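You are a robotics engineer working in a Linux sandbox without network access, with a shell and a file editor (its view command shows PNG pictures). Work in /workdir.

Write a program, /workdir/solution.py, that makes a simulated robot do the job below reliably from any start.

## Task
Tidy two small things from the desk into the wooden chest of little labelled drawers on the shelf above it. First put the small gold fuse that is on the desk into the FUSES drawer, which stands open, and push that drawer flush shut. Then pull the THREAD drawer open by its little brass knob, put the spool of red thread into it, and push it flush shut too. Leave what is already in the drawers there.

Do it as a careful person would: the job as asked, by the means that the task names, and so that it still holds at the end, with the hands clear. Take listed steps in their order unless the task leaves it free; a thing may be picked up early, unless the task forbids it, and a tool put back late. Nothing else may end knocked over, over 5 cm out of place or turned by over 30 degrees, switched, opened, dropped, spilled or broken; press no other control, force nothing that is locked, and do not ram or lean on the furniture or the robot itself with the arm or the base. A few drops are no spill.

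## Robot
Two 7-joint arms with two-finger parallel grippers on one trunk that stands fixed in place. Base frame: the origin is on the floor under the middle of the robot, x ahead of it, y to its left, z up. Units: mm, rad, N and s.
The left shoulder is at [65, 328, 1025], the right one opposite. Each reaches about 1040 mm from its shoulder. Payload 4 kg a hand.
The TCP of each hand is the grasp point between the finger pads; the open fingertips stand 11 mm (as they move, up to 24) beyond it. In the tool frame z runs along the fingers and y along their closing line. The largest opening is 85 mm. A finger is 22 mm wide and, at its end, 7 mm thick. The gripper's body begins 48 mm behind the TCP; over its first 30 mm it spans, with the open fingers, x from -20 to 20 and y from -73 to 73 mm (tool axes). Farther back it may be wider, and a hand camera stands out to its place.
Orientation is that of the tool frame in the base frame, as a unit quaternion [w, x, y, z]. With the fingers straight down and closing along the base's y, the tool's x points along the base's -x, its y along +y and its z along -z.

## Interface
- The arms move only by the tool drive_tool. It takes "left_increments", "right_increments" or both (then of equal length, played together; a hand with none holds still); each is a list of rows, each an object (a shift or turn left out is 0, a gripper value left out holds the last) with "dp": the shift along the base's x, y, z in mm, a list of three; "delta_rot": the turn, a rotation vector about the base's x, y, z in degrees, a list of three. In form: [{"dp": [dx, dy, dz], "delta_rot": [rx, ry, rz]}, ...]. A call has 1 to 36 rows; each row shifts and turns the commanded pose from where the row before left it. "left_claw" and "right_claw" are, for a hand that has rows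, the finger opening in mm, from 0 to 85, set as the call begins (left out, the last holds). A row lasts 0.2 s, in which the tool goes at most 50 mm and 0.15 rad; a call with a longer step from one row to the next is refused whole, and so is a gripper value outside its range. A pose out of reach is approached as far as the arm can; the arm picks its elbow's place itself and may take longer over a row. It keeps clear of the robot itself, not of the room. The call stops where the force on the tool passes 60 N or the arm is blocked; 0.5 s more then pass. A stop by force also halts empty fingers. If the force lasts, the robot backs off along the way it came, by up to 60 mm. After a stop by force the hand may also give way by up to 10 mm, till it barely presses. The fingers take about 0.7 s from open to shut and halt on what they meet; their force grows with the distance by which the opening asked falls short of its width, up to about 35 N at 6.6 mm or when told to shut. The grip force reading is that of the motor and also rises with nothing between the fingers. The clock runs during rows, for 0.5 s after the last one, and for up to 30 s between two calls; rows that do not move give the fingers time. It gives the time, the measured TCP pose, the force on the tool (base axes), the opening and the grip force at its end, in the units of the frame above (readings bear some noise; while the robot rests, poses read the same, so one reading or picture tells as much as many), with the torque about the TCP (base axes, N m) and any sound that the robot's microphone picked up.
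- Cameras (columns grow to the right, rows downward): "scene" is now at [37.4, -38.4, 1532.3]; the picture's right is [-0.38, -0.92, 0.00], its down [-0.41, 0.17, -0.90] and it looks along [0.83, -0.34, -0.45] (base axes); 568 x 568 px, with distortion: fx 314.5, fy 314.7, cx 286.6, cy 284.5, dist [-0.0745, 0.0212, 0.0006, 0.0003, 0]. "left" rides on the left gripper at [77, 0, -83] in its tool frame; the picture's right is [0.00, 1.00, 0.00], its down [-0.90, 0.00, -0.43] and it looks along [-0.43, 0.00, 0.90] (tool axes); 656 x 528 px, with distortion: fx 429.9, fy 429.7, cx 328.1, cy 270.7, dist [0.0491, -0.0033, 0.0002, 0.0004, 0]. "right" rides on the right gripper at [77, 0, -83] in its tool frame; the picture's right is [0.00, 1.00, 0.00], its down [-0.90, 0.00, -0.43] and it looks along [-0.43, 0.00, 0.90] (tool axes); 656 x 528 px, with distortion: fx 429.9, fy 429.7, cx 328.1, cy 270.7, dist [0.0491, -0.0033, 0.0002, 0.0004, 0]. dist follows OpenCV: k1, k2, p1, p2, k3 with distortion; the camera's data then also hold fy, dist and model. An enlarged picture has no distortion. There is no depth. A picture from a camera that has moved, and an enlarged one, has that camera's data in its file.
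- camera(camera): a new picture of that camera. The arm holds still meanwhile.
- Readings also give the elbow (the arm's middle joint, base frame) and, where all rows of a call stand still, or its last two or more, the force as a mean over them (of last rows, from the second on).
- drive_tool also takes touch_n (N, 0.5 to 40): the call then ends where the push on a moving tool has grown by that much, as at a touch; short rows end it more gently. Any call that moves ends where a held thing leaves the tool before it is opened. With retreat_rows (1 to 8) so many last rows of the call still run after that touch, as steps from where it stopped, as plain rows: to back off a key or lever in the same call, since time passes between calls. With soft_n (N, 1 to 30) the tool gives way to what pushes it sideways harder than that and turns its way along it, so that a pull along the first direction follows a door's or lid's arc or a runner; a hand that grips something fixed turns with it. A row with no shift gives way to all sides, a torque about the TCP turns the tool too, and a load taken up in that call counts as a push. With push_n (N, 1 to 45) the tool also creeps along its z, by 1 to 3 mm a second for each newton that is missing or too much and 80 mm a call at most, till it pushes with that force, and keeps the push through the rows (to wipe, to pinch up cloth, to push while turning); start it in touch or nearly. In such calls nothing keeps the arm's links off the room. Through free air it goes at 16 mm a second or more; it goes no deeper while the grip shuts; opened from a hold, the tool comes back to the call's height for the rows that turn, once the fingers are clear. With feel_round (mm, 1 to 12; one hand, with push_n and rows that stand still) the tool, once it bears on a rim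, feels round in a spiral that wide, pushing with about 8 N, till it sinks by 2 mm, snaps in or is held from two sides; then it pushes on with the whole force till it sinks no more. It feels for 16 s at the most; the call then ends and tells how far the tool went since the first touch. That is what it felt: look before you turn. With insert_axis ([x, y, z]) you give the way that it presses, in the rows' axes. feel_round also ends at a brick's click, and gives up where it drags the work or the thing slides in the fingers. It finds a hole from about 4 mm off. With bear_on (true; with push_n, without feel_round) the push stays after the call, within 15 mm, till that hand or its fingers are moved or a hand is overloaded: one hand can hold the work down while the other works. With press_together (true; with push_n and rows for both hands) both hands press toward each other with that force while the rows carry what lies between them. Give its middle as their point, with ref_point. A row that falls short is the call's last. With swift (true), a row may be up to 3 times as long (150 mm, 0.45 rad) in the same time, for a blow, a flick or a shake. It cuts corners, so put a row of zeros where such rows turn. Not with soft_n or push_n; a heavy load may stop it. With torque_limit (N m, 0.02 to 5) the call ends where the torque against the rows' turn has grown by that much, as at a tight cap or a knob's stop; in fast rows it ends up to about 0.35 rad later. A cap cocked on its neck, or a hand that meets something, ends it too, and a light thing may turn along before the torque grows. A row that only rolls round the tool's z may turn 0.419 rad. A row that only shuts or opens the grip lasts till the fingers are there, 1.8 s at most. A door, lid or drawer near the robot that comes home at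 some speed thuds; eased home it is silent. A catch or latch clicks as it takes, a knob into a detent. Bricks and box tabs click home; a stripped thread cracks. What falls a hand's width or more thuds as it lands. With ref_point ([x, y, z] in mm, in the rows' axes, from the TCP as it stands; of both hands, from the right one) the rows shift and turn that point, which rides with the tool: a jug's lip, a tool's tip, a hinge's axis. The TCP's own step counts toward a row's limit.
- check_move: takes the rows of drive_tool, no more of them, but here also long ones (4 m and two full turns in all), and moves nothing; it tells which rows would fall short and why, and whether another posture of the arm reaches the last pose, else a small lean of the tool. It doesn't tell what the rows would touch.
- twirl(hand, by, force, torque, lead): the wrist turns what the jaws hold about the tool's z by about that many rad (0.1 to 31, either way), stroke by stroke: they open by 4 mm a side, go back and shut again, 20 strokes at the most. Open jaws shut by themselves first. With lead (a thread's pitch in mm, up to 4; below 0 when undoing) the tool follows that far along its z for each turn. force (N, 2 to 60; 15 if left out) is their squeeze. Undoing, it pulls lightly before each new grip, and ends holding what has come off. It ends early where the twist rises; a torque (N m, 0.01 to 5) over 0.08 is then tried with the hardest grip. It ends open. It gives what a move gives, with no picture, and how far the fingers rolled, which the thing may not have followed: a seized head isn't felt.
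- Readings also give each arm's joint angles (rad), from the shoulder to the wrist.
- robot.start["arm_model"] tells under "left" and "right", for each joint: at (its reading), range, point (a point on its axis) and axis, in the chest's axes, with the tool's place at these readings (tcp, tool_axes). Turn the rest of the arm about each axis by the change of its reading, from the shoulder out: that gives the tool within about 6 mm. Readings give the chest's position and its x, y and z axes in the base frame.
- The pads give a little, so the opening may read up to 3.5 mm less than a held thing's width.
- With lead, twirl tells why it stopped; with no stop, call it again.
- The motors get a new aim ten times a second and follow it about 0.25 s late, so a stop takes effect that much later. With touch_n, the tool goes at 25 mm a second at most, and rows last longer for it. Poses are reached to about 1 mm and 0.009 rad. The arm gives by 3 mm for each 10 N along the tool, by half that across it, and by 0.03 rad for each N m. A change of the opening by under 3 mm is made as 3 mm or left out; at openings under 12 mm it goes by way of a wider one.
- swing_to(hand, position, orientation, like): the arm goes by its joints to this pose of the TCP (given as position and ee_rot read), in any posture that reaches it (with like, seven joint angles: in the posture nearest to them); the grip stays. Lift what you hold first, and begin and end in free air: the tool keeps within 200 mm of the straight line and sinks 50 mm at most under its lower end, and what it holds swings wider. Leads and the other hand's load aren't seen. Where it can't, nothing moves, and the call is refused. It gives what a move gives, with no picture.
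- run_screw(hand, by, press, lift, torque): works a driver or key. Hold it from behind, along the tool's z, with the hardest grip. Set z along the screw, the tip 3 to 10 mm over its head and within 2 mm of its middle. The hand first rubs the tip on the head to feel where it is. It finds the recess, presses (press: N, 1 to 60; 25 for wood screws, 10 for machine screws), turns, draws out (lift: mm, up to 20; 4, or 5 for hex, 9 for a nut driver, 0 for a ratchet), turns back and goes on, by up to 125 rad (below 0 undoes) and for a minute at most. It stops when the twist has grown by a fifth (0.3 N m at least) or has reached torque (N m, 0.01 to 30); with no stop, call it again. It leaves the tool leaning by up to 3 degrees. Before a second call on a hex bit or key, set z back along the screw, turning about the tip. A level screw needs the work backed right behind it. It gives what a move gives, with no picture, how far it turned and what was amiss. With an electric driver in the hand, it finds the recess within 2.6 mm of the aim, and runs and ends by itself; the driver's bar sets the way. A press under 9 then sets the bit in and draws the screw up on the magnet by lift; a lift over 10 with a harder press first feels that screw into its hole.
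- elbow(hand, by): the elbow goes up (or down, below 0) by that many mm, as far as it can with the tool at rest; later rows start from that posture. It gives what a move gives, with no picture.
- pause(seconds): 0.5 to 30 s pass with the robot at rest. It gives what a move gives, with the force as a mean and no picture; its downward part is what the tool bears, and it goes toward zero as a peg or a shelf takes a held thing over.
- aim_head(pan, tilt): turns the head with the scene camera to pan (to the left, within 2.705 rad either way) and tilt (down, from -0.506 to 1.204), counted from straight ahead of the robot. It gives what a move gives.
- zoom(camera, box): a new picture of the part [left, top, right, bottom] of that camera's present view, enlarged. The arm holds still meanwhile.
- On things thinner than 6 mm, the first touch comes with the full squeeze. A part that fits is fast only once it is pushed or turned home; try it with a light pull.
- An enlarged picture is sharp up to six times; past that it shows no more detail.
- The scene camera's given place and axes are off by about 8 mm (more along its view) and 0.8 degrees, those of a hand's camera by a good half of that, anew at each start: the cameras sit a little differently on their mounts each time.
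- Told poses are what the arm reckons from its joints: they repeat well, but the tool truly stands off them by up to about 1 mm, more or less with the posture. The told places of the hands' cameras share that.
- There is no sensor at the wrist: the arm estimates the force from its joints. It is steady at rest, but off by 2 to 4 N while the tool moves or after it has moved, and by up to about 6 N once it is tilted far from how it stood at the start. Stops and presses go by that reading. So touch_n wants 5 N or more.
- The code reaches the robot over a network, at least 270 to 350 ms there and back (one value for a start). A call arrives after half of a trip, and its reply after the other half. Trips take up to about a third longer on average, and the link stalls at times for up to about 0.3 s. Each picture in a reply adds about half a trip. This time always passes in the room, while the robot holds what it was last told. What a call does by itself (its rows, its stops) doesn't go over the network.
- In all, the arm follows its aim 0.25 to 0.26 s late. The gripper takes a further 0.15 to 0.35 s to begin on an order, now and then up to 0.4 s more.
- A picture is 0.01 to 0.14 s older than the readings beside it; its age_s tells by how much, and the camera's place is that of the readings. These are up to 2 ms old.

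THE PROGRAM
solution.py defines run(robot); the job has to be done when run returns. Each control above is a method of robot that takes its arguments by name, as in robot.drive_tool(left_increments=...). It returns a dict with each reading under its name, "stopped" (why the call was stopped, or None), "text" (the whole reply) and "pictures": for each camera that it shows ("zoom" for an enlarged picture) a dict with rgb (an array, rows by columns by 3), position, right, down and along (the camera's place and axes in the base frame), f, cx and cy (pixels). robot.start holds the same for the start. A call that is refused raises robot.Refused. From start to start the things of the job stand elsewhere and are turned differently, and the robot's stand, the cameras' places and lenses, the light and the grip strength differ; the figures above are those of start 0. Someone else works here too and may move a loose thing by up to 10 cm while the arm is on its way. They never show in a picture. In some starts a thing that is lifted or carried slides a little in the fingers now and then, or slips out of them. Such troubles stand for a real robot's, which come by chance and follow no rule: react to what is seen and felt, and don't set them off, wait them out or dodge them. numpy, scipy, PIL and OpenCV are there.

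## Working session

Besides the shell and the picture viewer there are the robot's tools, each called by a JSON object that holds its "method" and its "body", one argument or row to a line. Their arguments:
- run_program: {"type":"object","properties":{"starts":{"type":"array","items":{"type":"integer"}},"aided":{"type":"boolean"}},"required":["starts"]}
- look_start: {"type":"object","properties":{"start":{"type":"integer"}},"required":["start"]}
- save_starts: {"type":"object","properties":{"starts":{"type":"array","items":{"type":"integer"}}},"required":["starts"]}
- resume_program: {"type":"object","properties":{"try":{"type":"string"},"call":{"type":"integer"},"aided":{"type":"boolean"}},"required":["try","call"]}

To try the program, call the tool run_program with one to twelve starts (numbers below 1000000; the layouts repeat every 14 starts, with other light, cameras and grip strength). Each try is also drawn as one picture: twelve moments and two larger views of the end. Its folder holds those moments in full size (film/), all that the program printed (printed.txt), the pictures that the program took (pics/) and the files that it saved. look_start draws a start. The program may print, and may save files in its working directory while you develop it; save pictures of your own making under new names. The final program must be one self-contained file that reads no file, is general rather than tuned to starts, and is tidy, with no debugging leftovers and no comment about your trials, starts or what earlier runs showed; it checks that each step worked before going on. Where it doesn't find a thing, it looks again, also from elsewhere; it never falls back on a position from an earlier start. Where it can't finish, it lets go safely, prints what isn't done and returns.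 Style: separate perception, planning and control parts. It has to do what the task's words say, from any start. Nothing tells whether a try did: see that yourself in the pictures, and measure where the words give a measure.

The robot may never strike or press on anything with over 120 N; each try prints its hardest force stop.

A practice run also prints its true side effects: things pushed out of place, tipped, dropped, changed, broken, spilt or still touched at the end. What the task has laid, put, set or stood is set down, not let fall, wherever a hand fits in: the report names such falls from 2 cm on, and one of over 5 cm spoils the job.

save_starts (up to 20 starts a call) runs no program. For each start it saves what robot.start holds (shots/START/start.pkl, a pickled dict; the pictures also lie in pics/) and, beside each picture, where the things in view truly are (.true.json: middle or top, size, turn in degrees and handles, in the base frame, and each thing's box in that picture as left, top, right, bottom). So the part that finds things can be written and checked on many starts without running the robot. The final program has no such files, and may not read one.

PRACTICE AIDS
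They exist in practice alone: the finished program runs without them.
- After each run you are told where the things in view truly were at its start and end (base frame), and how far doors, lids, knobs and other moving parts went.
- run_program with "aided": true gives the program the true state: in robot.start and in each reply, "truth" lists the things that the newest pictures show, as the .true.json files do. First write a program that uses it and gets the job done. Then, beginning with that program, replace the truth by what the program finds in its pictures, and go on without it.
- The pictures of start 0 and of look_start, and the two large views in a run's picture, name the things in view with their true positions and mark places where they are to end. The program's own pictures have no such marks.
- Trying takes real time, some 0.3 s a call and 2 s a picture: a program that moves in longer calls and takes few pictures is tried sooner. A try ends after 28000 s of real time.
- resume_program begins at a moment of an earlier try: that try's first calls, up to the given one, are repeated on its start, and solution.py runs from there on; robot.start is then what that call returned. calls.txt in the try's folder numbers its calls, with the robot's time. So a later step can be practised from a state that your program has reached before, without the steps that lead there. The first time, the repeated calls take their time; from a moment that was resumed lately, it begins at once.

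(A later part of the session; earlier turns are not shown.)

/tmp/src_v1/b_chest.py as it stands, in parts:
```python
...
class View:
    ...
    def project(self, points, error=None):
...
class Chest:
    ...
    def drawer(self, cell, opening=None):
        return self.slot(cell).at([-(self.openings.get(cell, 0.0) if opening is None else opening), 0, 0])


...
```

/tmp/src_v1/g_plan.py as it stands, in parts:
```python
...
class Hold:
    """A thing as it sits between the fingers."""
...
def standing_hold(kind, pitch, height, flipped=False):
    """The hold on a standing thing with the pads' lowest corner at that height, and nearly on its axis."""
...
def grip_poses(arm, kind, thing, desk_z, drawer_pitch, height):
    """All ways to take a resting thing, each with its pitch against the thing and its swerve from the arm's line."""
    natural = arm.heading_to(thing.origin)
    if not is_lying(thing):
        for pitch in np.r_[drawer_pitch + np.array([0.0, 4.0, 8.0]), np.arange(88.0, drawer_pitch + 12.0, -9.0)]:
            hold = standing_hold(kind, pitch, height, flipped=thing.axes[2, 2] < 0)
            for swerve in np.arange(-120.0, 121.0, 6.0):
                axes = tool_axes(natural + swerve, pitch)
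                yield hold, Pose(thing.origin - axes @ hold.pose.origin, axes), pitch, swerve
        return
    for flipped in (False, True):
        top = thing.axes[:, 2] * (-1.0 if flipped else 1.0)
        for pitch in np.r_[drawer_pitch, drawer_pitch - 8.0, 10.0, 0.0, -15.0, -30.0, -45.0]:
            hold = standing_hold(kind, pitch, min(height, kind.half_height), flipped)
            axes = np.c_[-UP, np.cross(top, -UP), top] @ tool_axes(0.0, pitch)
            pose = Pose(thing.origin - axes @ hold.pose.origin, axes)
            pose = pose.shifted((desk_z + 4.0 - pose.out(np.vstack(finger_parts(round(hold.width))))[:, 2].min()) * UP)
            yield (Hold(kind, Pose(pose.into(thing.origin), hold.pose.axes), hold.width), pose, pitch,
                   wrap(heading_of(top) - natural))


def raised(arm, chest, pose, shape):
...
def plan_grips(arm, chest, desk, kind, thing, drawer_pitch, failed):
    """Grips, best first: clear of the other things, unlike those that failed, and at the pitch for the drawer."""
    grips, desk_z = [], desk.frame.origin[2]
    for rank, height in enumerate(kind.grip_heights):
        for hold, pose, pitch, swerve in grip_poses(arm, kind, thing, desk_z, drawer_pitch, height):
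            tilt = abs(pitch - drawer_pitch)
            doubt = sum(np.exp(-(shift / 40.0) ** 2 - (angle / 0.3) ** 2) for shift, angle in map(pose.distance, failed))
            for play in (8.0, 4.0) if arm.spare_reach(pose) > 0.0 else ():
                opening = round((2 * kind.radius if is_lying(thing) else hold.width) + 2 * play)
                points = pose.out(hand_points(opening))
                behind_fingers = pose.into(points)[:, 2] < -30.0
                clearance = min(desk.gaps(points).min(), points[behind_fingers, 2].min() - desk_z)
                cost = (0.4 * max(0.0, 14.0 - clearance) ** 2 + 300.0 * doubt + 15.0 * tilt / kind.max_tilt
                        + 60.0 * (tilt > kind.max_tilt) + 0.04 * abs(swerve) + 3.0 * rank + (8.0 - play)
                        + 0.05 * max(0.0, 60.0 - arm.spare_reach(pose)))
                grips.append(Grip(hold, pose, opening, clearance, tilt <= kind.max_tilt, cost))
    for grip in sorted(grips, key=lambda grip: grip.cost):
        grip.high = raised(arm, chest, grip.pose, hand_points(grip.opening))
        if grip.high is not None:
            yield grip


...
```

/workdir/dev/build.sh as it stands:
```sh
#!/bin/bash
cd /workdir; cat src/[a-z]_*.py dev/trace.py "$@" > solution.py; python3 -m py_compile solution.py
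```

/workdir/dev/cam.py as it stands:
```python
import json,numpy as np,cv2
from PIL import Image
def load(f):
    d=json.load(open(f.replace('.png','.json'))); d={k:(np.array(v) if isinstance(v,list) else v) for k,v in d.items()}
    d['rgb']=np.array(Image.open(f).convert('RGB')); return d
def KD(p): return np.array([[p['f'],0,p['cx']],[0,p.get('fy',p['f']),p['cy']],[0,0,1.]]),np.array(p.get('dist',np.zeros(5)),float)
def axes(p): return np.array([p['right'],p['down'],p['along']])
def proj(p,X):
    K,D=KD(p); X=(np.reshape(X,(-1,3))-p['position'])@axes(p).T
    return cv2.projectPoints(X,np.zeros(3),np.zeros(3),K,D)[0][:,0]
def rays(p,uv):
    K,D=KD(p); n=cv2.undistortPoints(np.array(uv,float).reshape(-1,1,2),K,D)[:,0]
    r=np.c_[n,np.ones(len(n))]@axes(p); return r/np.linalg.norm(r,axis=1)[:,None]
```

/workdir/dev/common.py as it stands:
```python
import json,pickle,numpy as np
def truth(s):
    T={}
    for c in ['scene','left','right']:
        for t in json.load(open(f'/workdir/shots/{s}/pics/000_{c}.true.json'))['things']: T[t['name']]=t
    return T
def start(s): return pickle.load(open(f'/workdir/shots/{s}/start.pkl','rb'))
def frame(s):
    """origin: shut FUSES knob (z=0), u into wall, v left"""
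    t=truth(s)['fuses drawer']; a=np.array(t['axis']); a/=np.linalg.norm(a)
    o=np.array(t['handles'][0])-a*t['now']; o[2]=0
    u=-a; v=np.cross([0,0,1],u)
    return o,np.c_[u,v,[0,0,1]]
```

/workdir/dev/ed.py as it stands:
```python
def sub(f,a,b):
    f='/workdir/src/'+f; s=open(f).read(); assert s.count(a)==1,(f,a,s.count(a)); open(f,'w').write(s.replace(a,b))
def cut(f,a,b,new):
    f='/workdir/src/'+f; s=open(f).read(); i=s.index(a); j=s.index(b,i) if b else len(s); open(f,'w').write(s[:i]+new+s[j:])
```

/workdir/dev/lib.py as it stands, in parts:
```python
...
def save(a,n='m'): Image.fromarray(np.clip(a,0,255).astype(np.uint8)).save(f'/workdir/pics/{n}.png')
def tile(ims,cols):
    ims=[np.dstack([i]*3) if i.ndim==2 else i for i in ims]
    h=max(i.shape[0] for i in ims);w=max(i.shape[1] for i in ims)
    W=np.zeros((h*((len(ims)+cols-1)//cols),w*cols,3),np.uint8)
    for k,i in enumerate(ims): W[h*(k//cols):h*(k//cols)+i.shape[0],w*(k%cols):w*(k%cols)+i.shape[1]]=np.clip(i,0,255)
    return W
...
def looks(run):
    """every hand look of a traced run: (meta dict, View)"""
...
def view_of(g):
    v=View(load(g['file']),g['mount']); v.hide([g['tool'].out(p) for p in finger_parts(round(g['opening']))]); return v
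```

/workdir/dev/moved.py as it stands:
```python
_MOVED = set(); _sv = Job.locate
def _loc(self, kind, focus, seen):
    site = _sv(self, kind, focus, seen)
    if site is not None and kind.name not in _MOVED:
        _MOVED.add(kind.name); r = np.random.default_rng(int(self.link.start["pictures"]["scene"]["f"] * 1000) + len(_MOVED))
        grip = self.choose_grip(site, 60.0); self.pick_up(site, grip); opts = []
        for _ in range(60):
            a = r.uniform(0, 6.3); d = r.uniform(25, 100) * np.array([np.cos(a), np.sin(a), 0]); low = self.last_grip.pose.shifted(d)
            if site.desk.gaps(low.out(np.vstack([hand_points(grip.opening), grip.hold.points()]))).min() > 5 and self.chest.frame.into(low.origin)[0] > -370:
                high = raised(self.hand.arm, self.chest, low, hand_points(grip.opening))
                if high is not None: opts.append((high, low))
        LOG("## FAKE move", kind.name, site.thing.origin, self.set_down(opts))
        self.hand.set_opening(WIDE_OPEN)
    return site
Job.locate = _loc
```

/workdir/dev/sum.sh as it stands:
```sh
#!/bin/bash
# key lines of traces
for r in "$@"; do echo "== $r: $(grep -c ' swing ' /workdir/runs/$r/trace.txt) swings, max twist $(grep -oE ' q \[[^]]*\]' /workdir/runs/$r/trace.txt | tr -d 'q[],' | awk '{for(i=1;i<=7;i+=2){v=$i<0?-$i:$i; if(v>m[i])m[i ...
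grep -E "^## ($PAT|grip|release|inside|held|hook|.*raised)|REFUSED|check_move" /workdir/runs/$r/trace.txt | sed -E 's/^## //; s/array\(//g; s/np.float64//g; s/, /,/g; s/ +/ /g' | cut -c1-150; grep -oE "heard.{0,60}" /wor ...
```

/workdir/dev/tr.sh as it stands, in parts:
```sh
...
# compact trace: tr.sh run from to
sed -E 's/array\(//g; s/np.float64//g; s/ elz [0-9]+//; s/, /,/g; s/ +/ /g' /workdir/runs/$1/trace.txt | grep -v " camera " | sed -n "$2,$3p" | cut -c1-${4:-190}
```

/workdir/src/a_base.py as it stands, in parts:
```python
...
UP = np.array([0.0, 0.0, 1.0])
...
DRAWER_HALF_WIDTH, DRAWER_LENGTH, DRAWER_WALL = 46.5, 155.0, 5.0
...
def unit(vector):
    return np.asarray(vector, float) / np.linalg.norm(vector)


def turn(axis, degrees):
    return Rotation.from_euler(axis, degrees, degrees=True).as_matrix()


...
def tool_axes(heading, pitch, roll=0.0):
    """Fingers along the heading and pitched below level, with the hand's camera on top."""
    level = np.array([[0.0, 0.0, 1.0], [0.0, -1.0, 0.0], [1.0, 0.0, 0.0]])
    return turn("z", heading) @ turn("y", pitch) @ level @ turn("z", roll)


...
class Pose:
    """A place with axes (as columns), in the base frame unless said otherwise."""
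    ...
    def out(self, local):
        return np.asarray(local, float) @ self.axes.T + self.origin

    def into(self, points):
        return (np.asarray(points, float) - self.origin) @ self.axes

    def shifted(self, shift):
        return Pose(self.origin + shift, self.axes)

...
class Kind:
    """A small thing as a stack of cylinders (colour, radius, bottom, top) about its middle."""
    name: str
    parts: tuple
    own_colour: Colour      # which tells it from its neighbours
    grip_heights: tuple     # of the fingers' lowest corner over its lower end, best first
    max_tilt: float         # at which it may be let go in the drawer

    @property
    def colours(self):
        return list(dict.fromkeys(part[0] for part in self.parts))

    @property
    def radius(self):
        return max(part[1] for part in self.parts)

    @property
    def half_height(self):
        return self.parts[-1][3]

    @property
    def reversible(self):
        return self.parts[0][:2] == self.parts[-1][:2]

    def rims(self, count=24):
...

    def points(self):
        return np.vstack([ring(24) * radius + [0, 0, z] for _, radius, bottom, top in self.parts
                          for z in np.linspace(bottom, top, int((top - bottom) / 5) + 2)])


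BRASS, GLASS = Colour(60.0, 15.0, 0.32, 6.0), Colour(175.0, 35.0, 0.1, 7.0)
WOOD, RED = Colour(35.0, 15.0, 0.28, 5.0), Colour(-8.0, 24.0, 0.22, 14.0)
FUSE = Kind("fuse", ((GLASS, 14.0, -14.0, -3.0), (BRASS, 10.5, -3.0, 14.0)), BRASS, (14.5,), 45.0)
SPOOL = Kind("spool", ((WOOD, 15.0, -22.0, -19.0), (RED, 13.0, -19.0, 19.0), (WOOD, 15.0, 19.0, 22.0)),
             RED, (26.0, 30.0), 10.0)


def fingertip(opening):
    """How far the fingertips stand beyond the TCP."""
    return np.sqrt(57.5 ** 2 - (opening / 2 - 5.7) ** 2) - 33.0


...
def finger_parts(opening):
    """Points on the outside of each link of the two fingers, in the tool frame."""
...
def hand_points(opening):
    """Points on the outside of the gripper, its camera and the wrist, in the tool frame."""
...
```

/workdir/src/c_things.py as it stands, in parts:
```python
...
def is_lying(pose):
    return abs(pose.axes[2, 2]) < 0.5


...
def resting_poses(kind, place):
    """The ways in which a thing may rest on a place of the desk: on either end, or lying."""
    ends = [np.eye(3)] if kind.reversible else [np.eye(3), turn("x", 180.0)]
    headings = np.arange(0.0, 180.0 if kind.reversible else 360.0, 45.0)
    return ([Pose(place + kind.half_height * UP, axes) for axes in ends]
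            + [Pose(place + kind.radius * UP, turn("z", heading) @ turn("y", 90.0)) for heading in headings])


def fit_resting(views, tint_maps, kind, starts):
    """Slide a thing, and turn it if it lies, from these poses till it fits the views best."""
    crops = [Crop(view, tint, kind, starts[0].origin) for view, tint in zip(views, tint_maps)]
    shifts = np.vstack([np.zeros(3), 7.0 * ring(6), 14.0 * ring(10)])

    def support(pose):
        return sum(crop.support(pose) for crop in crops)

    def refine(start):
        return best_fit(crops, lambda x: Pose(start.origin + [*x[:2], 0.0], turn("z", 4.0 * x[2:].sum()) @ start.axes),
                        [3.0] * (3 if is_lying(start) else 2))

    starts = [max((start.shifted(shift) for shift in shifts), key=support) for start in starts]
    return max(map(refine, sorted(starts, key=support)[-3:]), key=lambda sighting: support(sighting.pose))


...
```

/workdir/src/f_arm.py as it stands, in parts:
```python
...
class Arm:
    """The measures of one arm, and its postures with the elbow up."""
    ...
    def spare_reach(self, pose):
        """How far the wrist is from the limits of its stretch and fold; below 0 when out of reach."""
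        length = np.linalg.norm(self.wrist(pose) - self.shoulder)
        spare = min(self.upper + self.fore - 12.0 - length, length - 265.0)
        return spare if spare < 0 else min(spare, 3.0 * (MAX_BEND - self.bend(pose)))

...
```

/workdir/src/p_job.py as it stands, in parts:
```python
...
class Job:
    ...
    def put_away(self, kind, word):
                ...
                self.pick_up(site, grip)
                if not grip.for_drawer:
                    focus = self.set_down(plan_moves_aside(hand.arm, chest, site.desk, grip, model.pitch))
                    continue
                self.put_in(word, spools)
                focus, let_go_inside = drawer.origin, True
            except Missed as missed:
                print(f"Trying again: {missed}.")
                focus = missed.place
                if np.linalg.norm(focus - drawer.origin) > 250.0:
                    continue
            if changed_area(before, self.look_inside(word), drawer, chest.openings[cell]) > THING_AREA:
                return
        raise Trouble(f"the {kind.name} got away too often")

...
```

```bash
cd /workdir && PAT='survey|FAKE|set_down|fit 1' dev/sum.sh 017_start38 017_start44 017_start50 | cut -c1-130
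```

```text
== 017_start38: 106 swings, max twist 1.4 1.4 2.9 2.9
inside FUSES []
survey fuse [676. 42.7 750. ] z 760.25 ('free',1.0,1.0,'err',[ 0.2,-0.5, 0.2]))
grip fuse head 1 pitch 34 / 21.0 op 37 clear 14.1 cost 6 True
fit 1 [671.6 36.3 774.2] 0.88 [ 0.6 -0.7 0.2]
FAKE slip fuse [659.4 34.7 842.8]
pick_up raised Missed the fuse slipped from the fingers
survey fuse [659.4 34.8 760.2] z 760.5 ('free',1.0,'lying','err',[-2.2,-0.5, 1.5]))
grip fuse head -16 pitch 75 / 21.0 op 44 clear 16.0 cost 14 True
fit 1 [588. 31.5 774.5] 0.83 L [-0. -1.5 1.5]
pick_up raised Missed the fuse slipped from the fingers
survey fuse [592.7 30.3 760.5] z 760.0 ('free',1.0,'lying','err',[-1.5, 0.3, 1. ]))
grip fuse head 147 pitch 77 / 21.0 op 44 clear 23.7 cost 7 True
fit 1 [596.2 33.7 774. ] 0.66 L [-0.8 -0.3 1. ]
139 swing_to REFUSED swing_to was refused: it found no way there; nothing moved
release fuse at [56. -0.7 2.7] fall 37.4 pitch 21 yaw 12
inside FUSES [('plug f',[70.0,-4.0,-37.0],101)]
inside changed 675
inside THREAD [('thread',[37.0,12.0,-28.0],0),('thread',[92.0,-12.0,-28.0],0)]
survey spool [657.1 -95.5 760. ] z 760.5 ('free',1.0,1.0,'err',[ 0.1,-0.5, 0.5]))
grip spool head -15 pitch 22 / 18.0 op 46 clear 11.3 cost 10 True
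fit 1 [657.5 -95.7 782.5] 0.9 [ 0.5 -0.7 0.5]
FAKE slip spool [640.1 -90.3 850.2]
pick_up raised Missed the spool slipped from the fingers
survey spool [640.1 -90.3 760.5] z 760.25 ('free',1.0,'lying','err',[-0.7,-0.7, 1.2]))
grip spool head 83 pitch 72 / 18.0 op 46 clear 16.5 cost 5 True
fit 1 [ 618.5 -110.5 775.2] 0.87 L [-0.5 -2.5 1.2]
FAKE slip spool [ 616.8 -128.1 835.6]
pick_up raised Missed the spool slipped from the fingers
survey spool [ 616.8 -128.1 760.2] z 760.0 ('free',1.0,'lying','err',[ 0.1,-0.4, 1. ]))
grip spool head -105 pitch 72 / 18.0 op 46 clear 19.6 cost 3 True
fit 1 [ 630.8 -114.8 775. ] 0.88 L [0.8 1.2 1. ]
release spool at [ 55.2 -19.2 12.1] fall 40.0 pitch 18 yaw 30
inside THREAD [('thread',[53.0,-12.0,-28.0],180),('thread',[36.0,17.0,-28.0],0),('thread',[92.0,-12.0,-28.0],0)]
inside changed 899
heard: thud
heard: thud
== 017_start44: 138 swings, max twist 2.4 2.0 2.6 2.9
inside FUSES []
survey fuse [ 654.5 -236.4 750. ] z 759.25 ('free',1.0,1.0,'err',[-0.6, 0.9,-0.8]))
grip fuse head 53 pitch 45 / 45.0 op 37 clear 42.2 cost 0 True
fit 1 [ 651.2 -237.9 773.2] 0.88 [-0.8 1.1 -0.8]
FAKE slip fuse [ 642.6 -239.4 843.2]
pick_up raised Missed the fuse slipped from the fingers
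survey fuse [ 642.6 -239.4 759.2] z 759.25 ('free',1.0,1.0,'err',[-0.5, 1.2,-0.8]))
grip fuse head 52 pitch 45 / 45.0 op 37 clear 46.5 cost 0 True
fit 1 [ 626.7 -256.5 773.2] 0.88 [-0.3 1.5 -0.8]
FAKE slip fuse [ 618.1 -257.2 843.2]
pick_up raised Missed the fuse slipped from the fingers
90 swing_to REFUSED swing_to was refused: it found no way there; nothing moved
survey fuse [ 618.1 -257.2 759.2] z 759.25 None
survey fuse [ 546.7 -178.3 759.2] z 759.25 None
survey fuse [ 659. -495.6 759.2] z 759.25 None
survey fuse [ 956. -375.8 759.2] z 759.25 None
survey fuse [ 412.6 -962.6 759.2] z 759.25 None
survey fuse [ 245.2 -642.3 759.2] z 759.25 None
survey fuse [ 983.4 -316.4 759.2] z 759.25 None
survey fuse [ 854.9 -262.5 759.2] z 759.25 None
survey fuse [ 658.9 -493.8 759.2] z 759.25 None
survey fuse [ 431.6 -963.7 759.2] z 759.25 None
survey fuse [1040.9 -8.3 759.2] z 759.25 None
survey fuse [ 234.8 -652.6 759.2] z 759.25 None
survey fuse [ 479.7 -662.1 759.2] z 759.25 None
survey fuse [1085. -369.5 759.2] z 759.25 None
survey fuse [ 546.4 -179.7 759.2] z 759.25 None
survey fuse [ 942. -293.5 759.2] z 759.25 None
survey fuse [1033.8 -327.5 759.2] z 759.25 None
heard: thud, thud
== 017_start50: 107 swings, max twist 1.5 1.4 2.6 3.1
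inside FUSES []
survey fuse [885.3 241.4 750. ] z 760.5 ('free',1.0,1.0,'err',[ 1.1,-1.5, 0.5]))
grip fuse head 0 pitch 52 / 21.0 op 29 clear -3.6 cost 139 True
fit 1 [872.5 241.8 774.5] 0.92 [ 0.5 -0.2 0.5]
FAKE slip fuse [865.5 240.6 846.5]
pick_up raised Missed the fuse slipped from the fingers
survey fuse [865.5 240.6 760.5] z 760.75 ('free',1.0,1.0,'err',[ 0.7,-1.7, 0.8]))
grip fuse head 6 pitch 43 / 21.0 op 29 clear 9.1 cost 21 True
fit 1 [828.8 239.3 774.8] 0.91 [-0.2 -1.7 0.8]
FAKE slip fuse [818.1 236.2 843.7]
pick_up raised Missed the fuse slipped from the fingers
survey fuse [818.1 236.2 760.8] z 761.25 ('free',1.0,1.0,'err',[ 0.8,-1.8, 1.2]))
grip fuse head -7 pitch 29 / 21.0 op 37 clear 14.2 cost 3 True
fit 1 [777.9 235.1 775.2] 0.85 [-0.1 -1.9 1.2]
release fuse at [40.1 -8.5 4.3] fall 38.5 pitch 21 yaw -30
inside FUSES [('plug f',[36.0,-11.0,-37.0],0)]
inside changed 390
inside THREAD [('thread',[37.0,12.0,-28.0],0),('thread',[92.0,-12.0,-28.0],0)]
survey spool [558.7 59.3 761.2] z 759.5 ('free',1.0,1.0,'err',[ 0.8, 0.2,-0.5]))
grip spool head 68 pitch 23 / 15.0 op 46 clear 13.3 cost 13 True
fit 1 [558.5 60.3 781.5] 0.92 [ 0.5 0.3 -0.5]
FAKE slip spool [552.4 44. 850.9]
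pick_up raised Missed the spool slipped from the fingers
survey spool [552.4 44. 759.5] z 760.25 ('free',1.0,1.0,'err',[0.7,0.5,0.2]))
grip spool head 24 pitch 23 / 15.0 op 46 clear 13.3 cost 13 True
fit 1 [557.5 32.4 782.2] 0.92 [0.5 0.4 0.2]
FAKE slip spool [541.5 26.3 850.1]
pick_up raised Missed the spool slipped from the fingers
survey spool [541.6 26.4 760.2] z 760.25 ('free',1.0,'lying','err',[0.5,0.3,1.2]))
grip spool head -96 pitch 75 / 15.0 op 46 clear 16.0 cost 3 True
fit 1 [521.2 58.7 775.2] 0.88 L [0.2 1.7 1.2]
release spool at [ 53.2 -19.7 12.3] fall 40.3 pitch 15 yaw 36
inside THREAD [('thread',[52.0,-19.0,-28.0],0),('thread',[37.0,12.0,-28.0],0),('thread',[92.0,-12.0,-28.0],0)]
inside changed 808
```

```bash
cd /workdir/dev && cat > t13.py <<'EOF'
from lib import *
run=sys.argv[1]; lo,hi=int(sys.argv[2]),int(sys.argv[3]); ims=[]
for g in looks(run):
    if lo<=g['n']<=hi:
        v=view_of(g); T=g['truth']; t=T.get(sys.argv[4]); 
        p=v.project(np.array(t['centre'],float)); x,y=np.clip(p.round().astype(int),100,v.size-101)
        im=cv2.resize(v.rgb[y-100:y+100,x-100:x+100],None,fx=1.25,fy=1.25); cv2.putText(im,str(g['n']),(3,14),0,.5,(255,255,0)); ims.append(im)
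        print(g['n'],g['by'][-1],t['centre'],[(k[:5],T[k]['centre'],T[k].get('yaw')) for k in T if 'aid' in k and 'dry' not in k])
save(tile(ims,5))
EOF
python3 t13.py 017_start38 40 137 'plug fuse' | awk 'NR%2==1' | cut -c1-170; cd ..; grep -vE " camera |# find" runs/017_start38/trace.txt | awk '$1>=96 && $1<=108' | sed -E 's/ elz [0-9]+//; s/, /,/g; s/ +/ /g' | cut -c1-170
```

```text
40 <genexpr> [671.0, 37.0, 774.0] [('right', [596.0, 21.0, 765.0], -90.0), ('left ', [596.0, 101.0, 765.0], -90.0)]
45 <genexpr> [671.0, 37.0, 774.0] [('right', [596.0, 21.0, 765.0], -90.0), ('left ', [596.0, 101.0, 765.0], -90.0)]
63 <genexpr> [588.0, 33.0, 773.0] [('right', [548.0, -4.0, 765.0], -107.0), ('left ', [596.0, 101.0, 765.0], -90.0)]
68 <genexpr> [588.0, 33.0, 773.0] [('right', [548.0, -4.0, 765.0], -107.0), ('left ', [596.0, 101.0, 765.0], -90.0)]
72 <genexpr> [588.0, 33.0, 773.0] [('right', [548.0, -4.0, 765.0], -107.0), ('left ', [596.0, 101.0, 765.0], -90.0)]
78 <genexpr> [588.0, 33.0, 773.0] [('right', [548.0, -4.0, 765.0], -107.0), ('left ', [596.0, 101.0, 765.0], -90.0)]
83 <genexpr> [588.0, 33.0, 773.0] [('right', [548.0, -4.0, 765.0], -107.0), ('left ', [596.0, 101.0, 765.0], -90.0)]
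89 <genexpr> [588.0, 33.0, 773.0] [('right', [548.0, -4.0, 765.0], -107.0), ('left ', [596.0, 101.0, 765.0], -90.0)]
93 <genexpr> [588.0, 33.0, 773.0] [('right', [548.0, -4.0, 765.0], -107.0), ('left ', [596.0, 101.0, 765.0], -90.0)]
108 <genexpr> [597.0, 34.0, 773.0] [('right', [548.0, -4.0, 765.0], -107.0), ('left ', [596.0, 101.0, 765.0], -90.0)]
114 <genexpr> [597.0, 34.0, 773.0] [('right', [548.0, -4.0, 765.0], -107.0), ('left ', [596.0, 101.0, 765.0], -90.0)]
119 <genexpr> [597.0, 34.0, 773.0] [('right', [548.0, -4.0, 765.0], -107.0), ('left ', [596.0, 101.0, 765.0], -90.0)]
124 <genexpr> [597.0, 34.0, 773.0] [('right', [548.0, -4.0, 765.0], -107.0), ('left ', [596.0, 101.0, 765.0], -90.0)]
128 <genexpr> [597.0, 34.0, 773.0] [('right', [548.0, -4.0, 765.0], -107.0), ('left ', [596.0, 101.0, 765.0], -90.0)]
96 drive r 1 {'right_claw': 44.0} t 279.3 [590.0,31.5,979.8] F [-1.0,0.5,0.3] op 44.4 q [0.6,0.8,-0.2,1.0,-2.8,-1.3,2.0] 
97 drive r 27 {'touch_n': 7.0} t 285.7 [590.2,30.8,845.0] F [-1.0,-1.2,1.3] op 44.4 q [0.6,0.9,-0.2,1.2,-2.7,-1.0,1.9] 
99 drive r 1 t 287.2 [592.5,30.3,845.7] F [-1.0,-1.0,1.3] op 44.4 q [0.6,0.9,-0.2,1.2,-2.7,-1.0,1.9] 
100 drive r 12 {'touch_n': 7.0} t 290.4 [591.7,30.7,790.3] F [-0.2,-0.8,2.0] op 44.4 q [0.6,1.0,-0.2,1.3,-2.7,-0.9,1.8] 
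101 drive r 1 {'right_claw': 0.0} t 292.2 [591.7,30.8,790.9] F [-0.4,-0.7,2.0] op 28.0 q [0.6,1.0,-0.2,1.3,-2.7,-0.9,1.8] 
102 drive r 4 t 293.7 [592.6,30.4,835.0] F [0.0,-0.3,0.7] op 0.0 q [0.6,0.9,-0.2,1.2,-2.7,-0.9,1.9] stopped in row 4 (right hand): the held thing left the tool; the comma
103 pause {'seconds': 0.5}
104 drive r 13 t 298.4 [592.7,30.2,981.0] F [-0.7,0.6,0.7] op 0.0 q [0.6,0.8,-0.3,1.0,-2.7,-1.3,2.0] 
105 drive r 1 {'right_claw': 85.0} t 300.4 [592.7,30.4,980.6] F [-0.8,0.5,0.6] op 85.0 q [0.6,0.8,-0.3,1.0,-2.7,-1.3,2.0] 
106 swing r 0 t 304.6 [444.2,-50.4,985.5] F [0.9,-0.4,0.1] op 85.0 q [0.7,0.2,-0.1,2.1,-2.4,-0.5,2.0] dq 1.08 off 0.07 dt 4.2
107 swing r 0 t 315.7 [394.8,-77.3,986.8] F [0.2,-1.0,1.3] op 85.0 q [0.9,0.0,0.1,2.3,1.1,0.3,-1.4] dq 3.52 off 0.12 dt 11.1
```

View /workdir/pics/m.png

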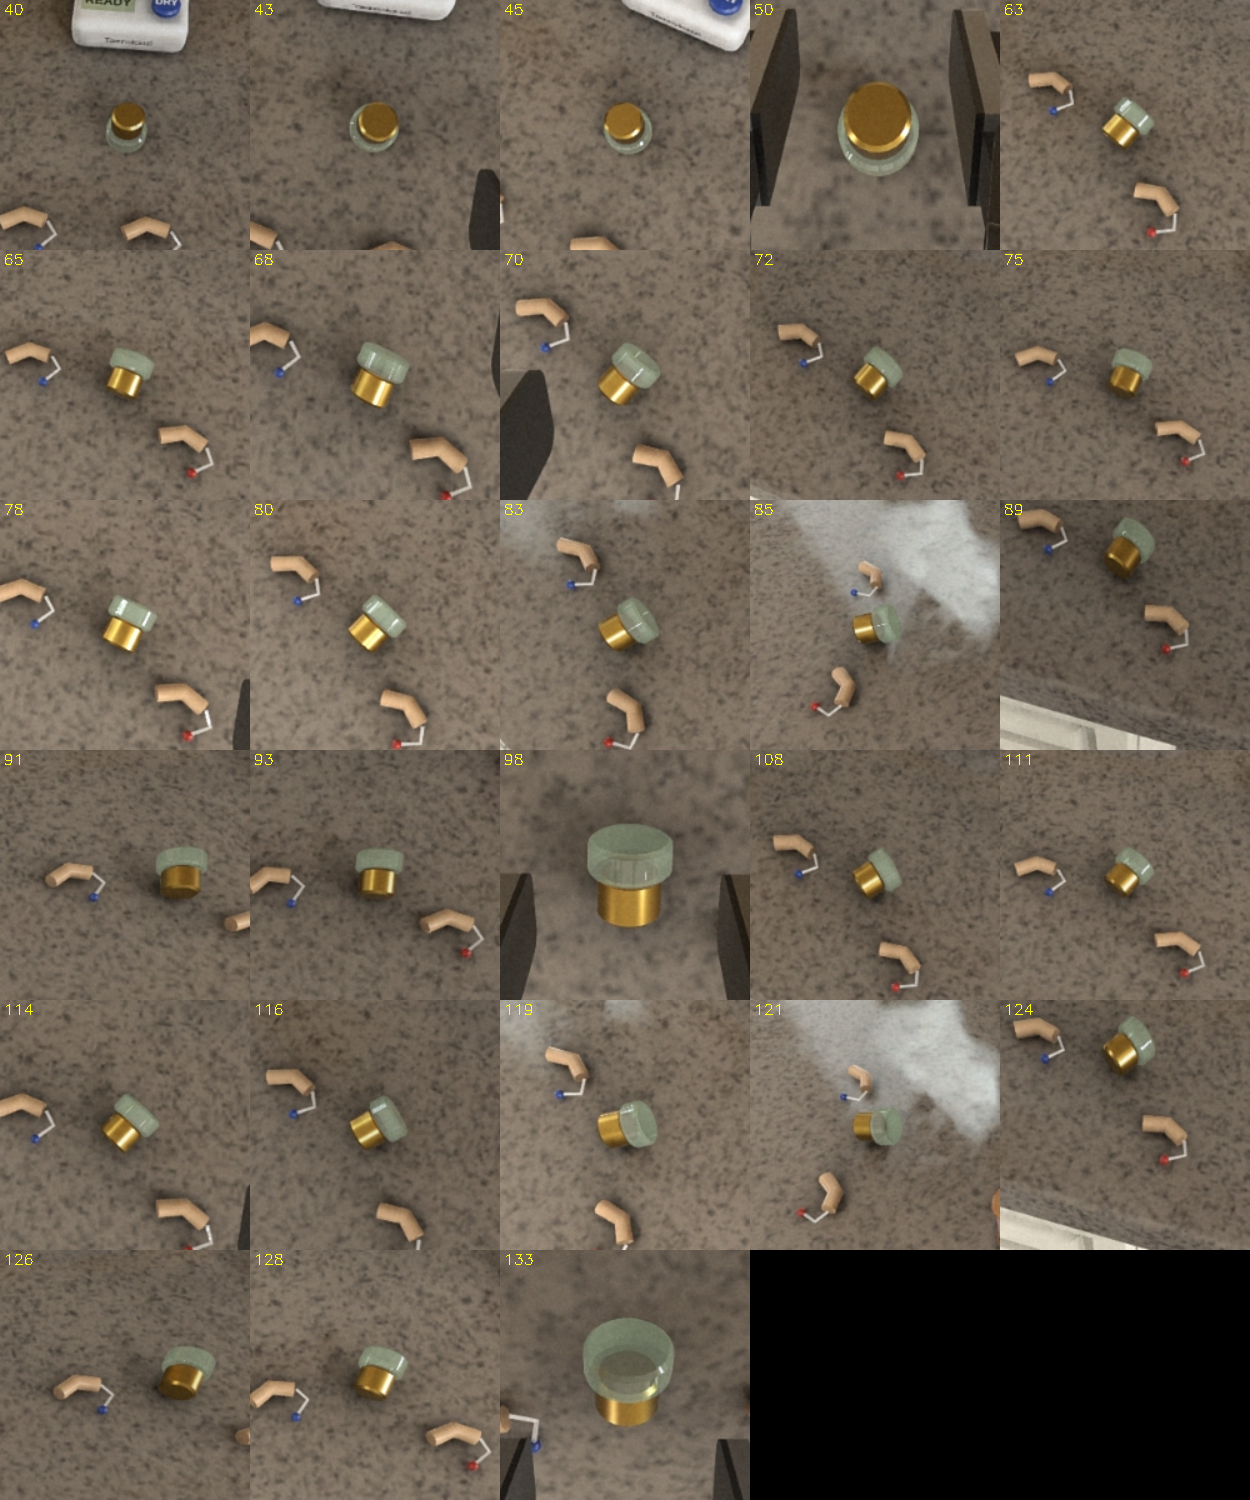

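```bash
cd /workdir && cat > /tmp/e2.py <<'EOF'
import sys; sys.path.insert(0,'/workdir/dev')
from ed import *
sub('a_base.py','''    max_tilt: float         # at which it may be let go in the drawer
''','''    lying_grip: float       # the same, along it, when it is taken lying
    slant: float            # by which its top end dips when it lies
    max_tilt: float         # at which it may be let go in the drawer
''')
sub('a_base.py','''FUSE = Kind("fuse", ((GLASS, 14.0, -14.0, -3.0), (BRASS, 10.5, -3.0, 14.0)), BRASS, (14.5,), 45.0)
SPOOL = Kind("spool", ((WOOD, 15.0, -22.0, -19.0), (RED, 13.0, -19.0, 19.0), (WOOD, 15.0, 19.0, 22.0)),
             RED, (26.0, 30.0), 10.0)
''','''FUSE = Kind("fuse", ((GLASS, 14.0, -14.0, -3.0), (BRASS, 10.5, -3.0, 14.0)), BRASS,
            grip_heights=(14.5,), lying_grip=16.0, slant=11.5, max_tilt=45.0)
SPOOL = Kind("spool", ((WOOD, 15.0, -22.0, -19.0), (RED, 13.0, -19.0, 19.0), (WOOD, 15.0, 19.0, 22.0)), RED,
             grip_heights=(26.0, 30.0), lying_grip=26.0, slant=0.0, max_tilt=10.0)
''')
cut('c_things.py','''    ends = [np.eye(3)] if kind.reversible''','def fit_resting(','''    ends = [np.eye(3)] if kind.reversible else [np.eye(3), turn("x", 180.0)]
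    sides = [turn("z", heading) @ turn("y", 90.0 + kind.slant)
             for heading in np.arange(0.0, 180.0 if kind.reversible else 360.0, 45.0)]
    return [Pose(place - (kind.points() @ axes[2]).min() * UP, axes) for axes in ends + sides]


''')
sub('g_plan.py','''    def points(self):
        return self.pose.out(self.kind.points())
''','''    @property
    def bite(self):
        """How far the pads reach past the thing's axis, near the end that they hold."""
        ends = self.pose.out(np.outer([-1.0, 1.0], UP) * (self.kind.half_height - 5.0))
        return fingertip(self.width) - ends[np.abs(ends[:, 0]).argmin(), 2]

    def points(self):
        return self.pose.out(self.kind.points())
''')
cut('g_plan.py','''        top = thing.axes[:, 2] * (-1.0''','''            yield (Hold(kind, Pose(pose.into''','''        top = thing.axes[:, 2] * (-1.0 if flipped else 1.0)
        side = unit(np.cross(UP, top))
        down = np.cross(side, top)
        for pitch in np.r_[drawer_pitch, drawer_pitch - 8.0, 20.0, 10.0, 0.0, -15.0, -30.0, -45.0]:
            hold = standing_hold(kind, pitch, kind.lying_grip, flipped)
            axes = np.c_[down, side, top] @ tool_axes(0.0, pitch)
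            pose = Pose(thing.origin - axes @ hold.pose.origin, axes)
            lowest = pose.out(np.vstack(finger_parts(round(hold.width))))[:, 2].min()
            pose = pose.shifted((desk_z + 2.5 - lowest) * down / down[2])
''')
sub('g_plan.py','''                        + 0.05 * max(0.0, 60.0 - arm.spare_reach(pose)))
''','''                        + 0.05 * max(0.0, 60.0 - arm.spare_reach(pose))
                        + is_lying(thing) * max(0.0, 7.0 - hold.bite) ** 2)
''')
EOF
python3 /tmp/e2.py && cat > dev/t14.py <<'EOF'
from lib import *
s=pickle.load(open('/workdir/shots/10/start.pkl','rb'))
a=Arm(s,'right')
for K in (FUSE,SPOOL):
  th=resting_poses(K,np.array([600,0,760.]))[-1]; print(K.name,th.origin,th.axes[:,2],np.linalg.det(th.axes))
  for dp in (18,42):
    for hold,pose,pitch,sw in grip_poses(a,K,th,760.,dp,K.grip_heights[0]):
        P=hold.points(); tip=fingertip(hold.width)
        inpad=(np.abs(P[:,0])<11)&(P[:,2]<tip)&(P[:,2]>tip-37)
        low=pose.out(hand_points(44)); 
        if pitch>=-15: print(' dp',dp,'pitch',pitch,'lean',round(np.degrees(np.arccos(-pose.axes[2,2]))),'bite %.1f'%hold.bite,'width',hold.width,'padmax %.1f'%(2*np.abs(P[inpad,1]).max()),'det %.2f'%np.linalg.det(pose.axes),'low %.1f'%(low[:,2].min()-760), np.abs(pose.axes@hold.pose.axes-th.axes)[:,2].max().round(3))
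EOF
cd dev; python3 t14.py
```

```text
fuse [600.     0.   773.12] [ 0.69 -0.69 -0.2 ] 1.0000000000000004
 dp 18 pitch 18.0 lean 29 bite 1.6 width 21.0 padmax 21.0 det 1.00 low 4.4 0.0
 dp 18 pitch 10.0 lean 21 bite 3.4 width 21.0 padmax 21.0 det 1.00 low 4.5 0.0
 dp 18 pitch 20.0 lean 31 bite 1.2 width 21.0 padmax 21.0 det 1.00 low 4.3 0.0
 dp 18 pitch 10.0 lean 21 bite 3.4 width 21.0 padmax 21.0 det 1.00 low 4.5 0.0
 dp 18 pitch 0.0 lean 11 bite 6.0 width 21.0 padmax 21.0 det 1.00 low 4.6 0.0
 dp 18 pitch -15.0 lean 4 bite 8.3 width 21.0 padmax 21.0 det 1.00 low 4.7 0.0
 dp 18 pitch 18.0 lean 6 bite 10.4 width 28.0 padmax 28.0 det 1.00 low 4.2 0.0
 dp 18 pitch 10.0 lean 1 bite 12.3 width 28.0 padmax 28.0 det 1.00 low 4.3 0.0
 dp 18 pitch 20.0 lean 9 bite 9.8 width 28.0 padmax 28.0 det 1.00 low 4.2 0.0
 dp 18 pitch 10.0 lean 1 bite 12.3 width 28.0 padmax 28.0 det 1.00 low 4.3 0.0
 dp 18 pitch 0.0 lean 11 bite 11.2 width 28.0 padmax 28.0 det 1.00 low 4.2 0.0
 dp 18 pitch -15.0 lean 26 bite 9.1 width 28.0 padmax 28.0 det 1.00 low 4.1 0.0
 dp 42 pitch 42.0 lean 53 bite -1.0 width 21.0 padmax 21.0 det 1.00 low -19.9 0.0
 dp 42 pitch 34.0 lean 45 bite -0.7 width 21.0 padmax 21.0 det 1.00 low -2.6 0.0
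 dp 42 pitch 20.0 lean 31 bite 1.2 width 21.0 padmax 21.0 det 1.00 low 4.3 0.0
 dp 42 pitch 10.0 lean 21 bite 3.4 width 21.0 padmax 21.0 det 1.00 low 4.5 0.0
 dp 42 pitch 0.0 lean 11 bite 6.0 width 21.0 padmax 21.0 det 1.00 low 4.6 0.0
 dp 42 pitch -15.0 lean 4 bite 8.3 width 21.0 padmax 21.0 det 1.00 low 4.7 0.0
 dp 42 pitch 42.0 lean 31 bite 4.6 width 28.0 padmax 28.0 det 1.00 low 4.0 0.0
 dp 42 pitch 34.0 lean 23 bite 6.1 width 28.0 padmax 28.0 det 1.00 low 4.1 0.0
 dp 42 pitch 20.0 lean 9 bite 9.8 width 28.0 padmax 28.0 det 1.00 low 4.2 0.0
 dp 42 pitch 10.0 lean 1 bite 12.3 width 28.0 padmax 28.0 det 1.00 low 4.3 0.0
 dp 42 pitch 0.0 lean 11 bite 11.2 width 28.0 padmax 28.0 det 1.00 low 4.2 0.0
 dp 42 pitch -15.0 lean 26 bite 9.1 width 28.0 padmax 28.0 det 1.00 low 4.1 0.0
spool [600.   0. 775.] [-0.71  0.71  0.  ] 1.0000000000000002
 dp 18 pitch 18.0 lean 18 bite 9.4 width 30.0 padmax 30.0 det 1.00 low 4.0 0.0
 dp 18 pitch 10.0 lean 10 bite 10.8 width 30.0 padmax 30.0 det 1.00 low 4.1 0.0
 dp 18 pitch 20.0 lean 20 bite 9.1 width 30.0 padmax 30.0 det 1.00 low 4.0 0.0
 dp 18 pitch 10.0 lean 10 bite 10.8 width 30.0 padmax 30.0 det 1.00 low 4.1 0.0
 dp 18 pitch 0.0 lean 0 bite 12.5 width 30.0 padmax 30.0 det 1.00 low 4.1 0.0
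 dp 18 pitch -15.0 lean 15 bite 8.7 width 30.0 padmax 30.0 det 1.00 low 4.0 0.0
 dp 18 pitch 18.0 lean 18 bite 9.4 width 30.0 padmax 30.0 det 1.00 low 4.0 0.0
 dp 18 pitch 10.0 lean 10 bite 10.8 width 30.0 padmax 30.0 det 1.00 low 4.1 0.0
 dp 18 pitch 20.0 lean 20 bite 9.1 width 30.0 padmax 30.0 det 1.00 low 4.0 0.0
 dp 18 pitch 10.0 lean 10 bite 10.8 width 30.0 padmax 30.0 det 1.00 low 4.1 0.0
 dp 18 pitch 0.0 lean 0 bite 12.5 width 30.0 padmax 30.0 det 1.00 low 4.1 0.0
 dp 18 pitch -15.0 lean 15 bite 8.7 width 30.0 padmax 30.0 det 1.00 low 4.0 0.0
 dp 42 pitch 42.0 lean 42 bite 7.0 width 30.0 padmax 30.0 det 1.00 low 3.7 0.0
 dp 42 pitch 34.0 lean 34 bite 7.4 width 30.0 padmax 30.0 det 1.00 low 3.8 0.0
 dp 42 pitch 20.0 lean 20 bite 9.1 width 30.0 padmax 30.0 det 1.00 low 4.0 0.0
 dp 42 pitch 10.0 lean 10 bite 10.8 width 30.0 padmax 30.0 det 1.00 low 4.1 0.0
 dp 42 pitch 0.0 lean 0 bite 12.5 width 30.0 padmax 30.0 det 1.00 low 4.1 0.0
 dp 42 pitch -15.0 lean 15 bite 8.7 width 30.0 padmax 30.0 det 1.00 low 4.0 0.0
 dp 42 pitch 42.0 lean 42 bite 7.0 width 30.0 padmax 30.0 det 1.00 low 3.7 0.0
 dp 42 pitch 34.0 lean 34 bite 7.4 width 30.0 padmax 30.0 det 1.00 low 3.8 0.0
 dp 42 pitch 20.0 lean 20 bite 9.1 width 30.0 padmax 30.0 det 1.00 low 4.0 0.0
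 dp 42 pitch 10.0 lean 10 bite 10.8 width 30.0 padmax 30.0 det 1.00 low 4.1 0.0
 dp 42 pitch 0.0 lean 0 bite 12.5 width 30.0 padmax 30.0 det 1.00 low 4.1 0.0
 dp 42 pitch -15.0 lean 15 bite 8.7 width 30.0 padmax 30.0 det 1.00 low 4.0 0.0
```

```bash
cd /workdir && cat > /tmp/e3.py <<'EOF'
import sys; sys.path.insert(0,'/workdir/dev')
from ed import *
sub('p_job.py','''                focus = missed.place
                if np.linalg.norm(focus - drawer.origin) > 250.0:
                    continue
''','''                focus = missed.place
                if np.linalg.norm(focus - drawer.origin) > 250.0:
                    continue
                x, y, _ = drawer.into(focus)
                let_go_inside = x > DRAWER_WALL and abs(y) < DRAWER_HALF_WIDTH
''')
EOF
python3 /tmp/e3.py && dev/build.sh dev/moved.py
```

```text
(no output)
```

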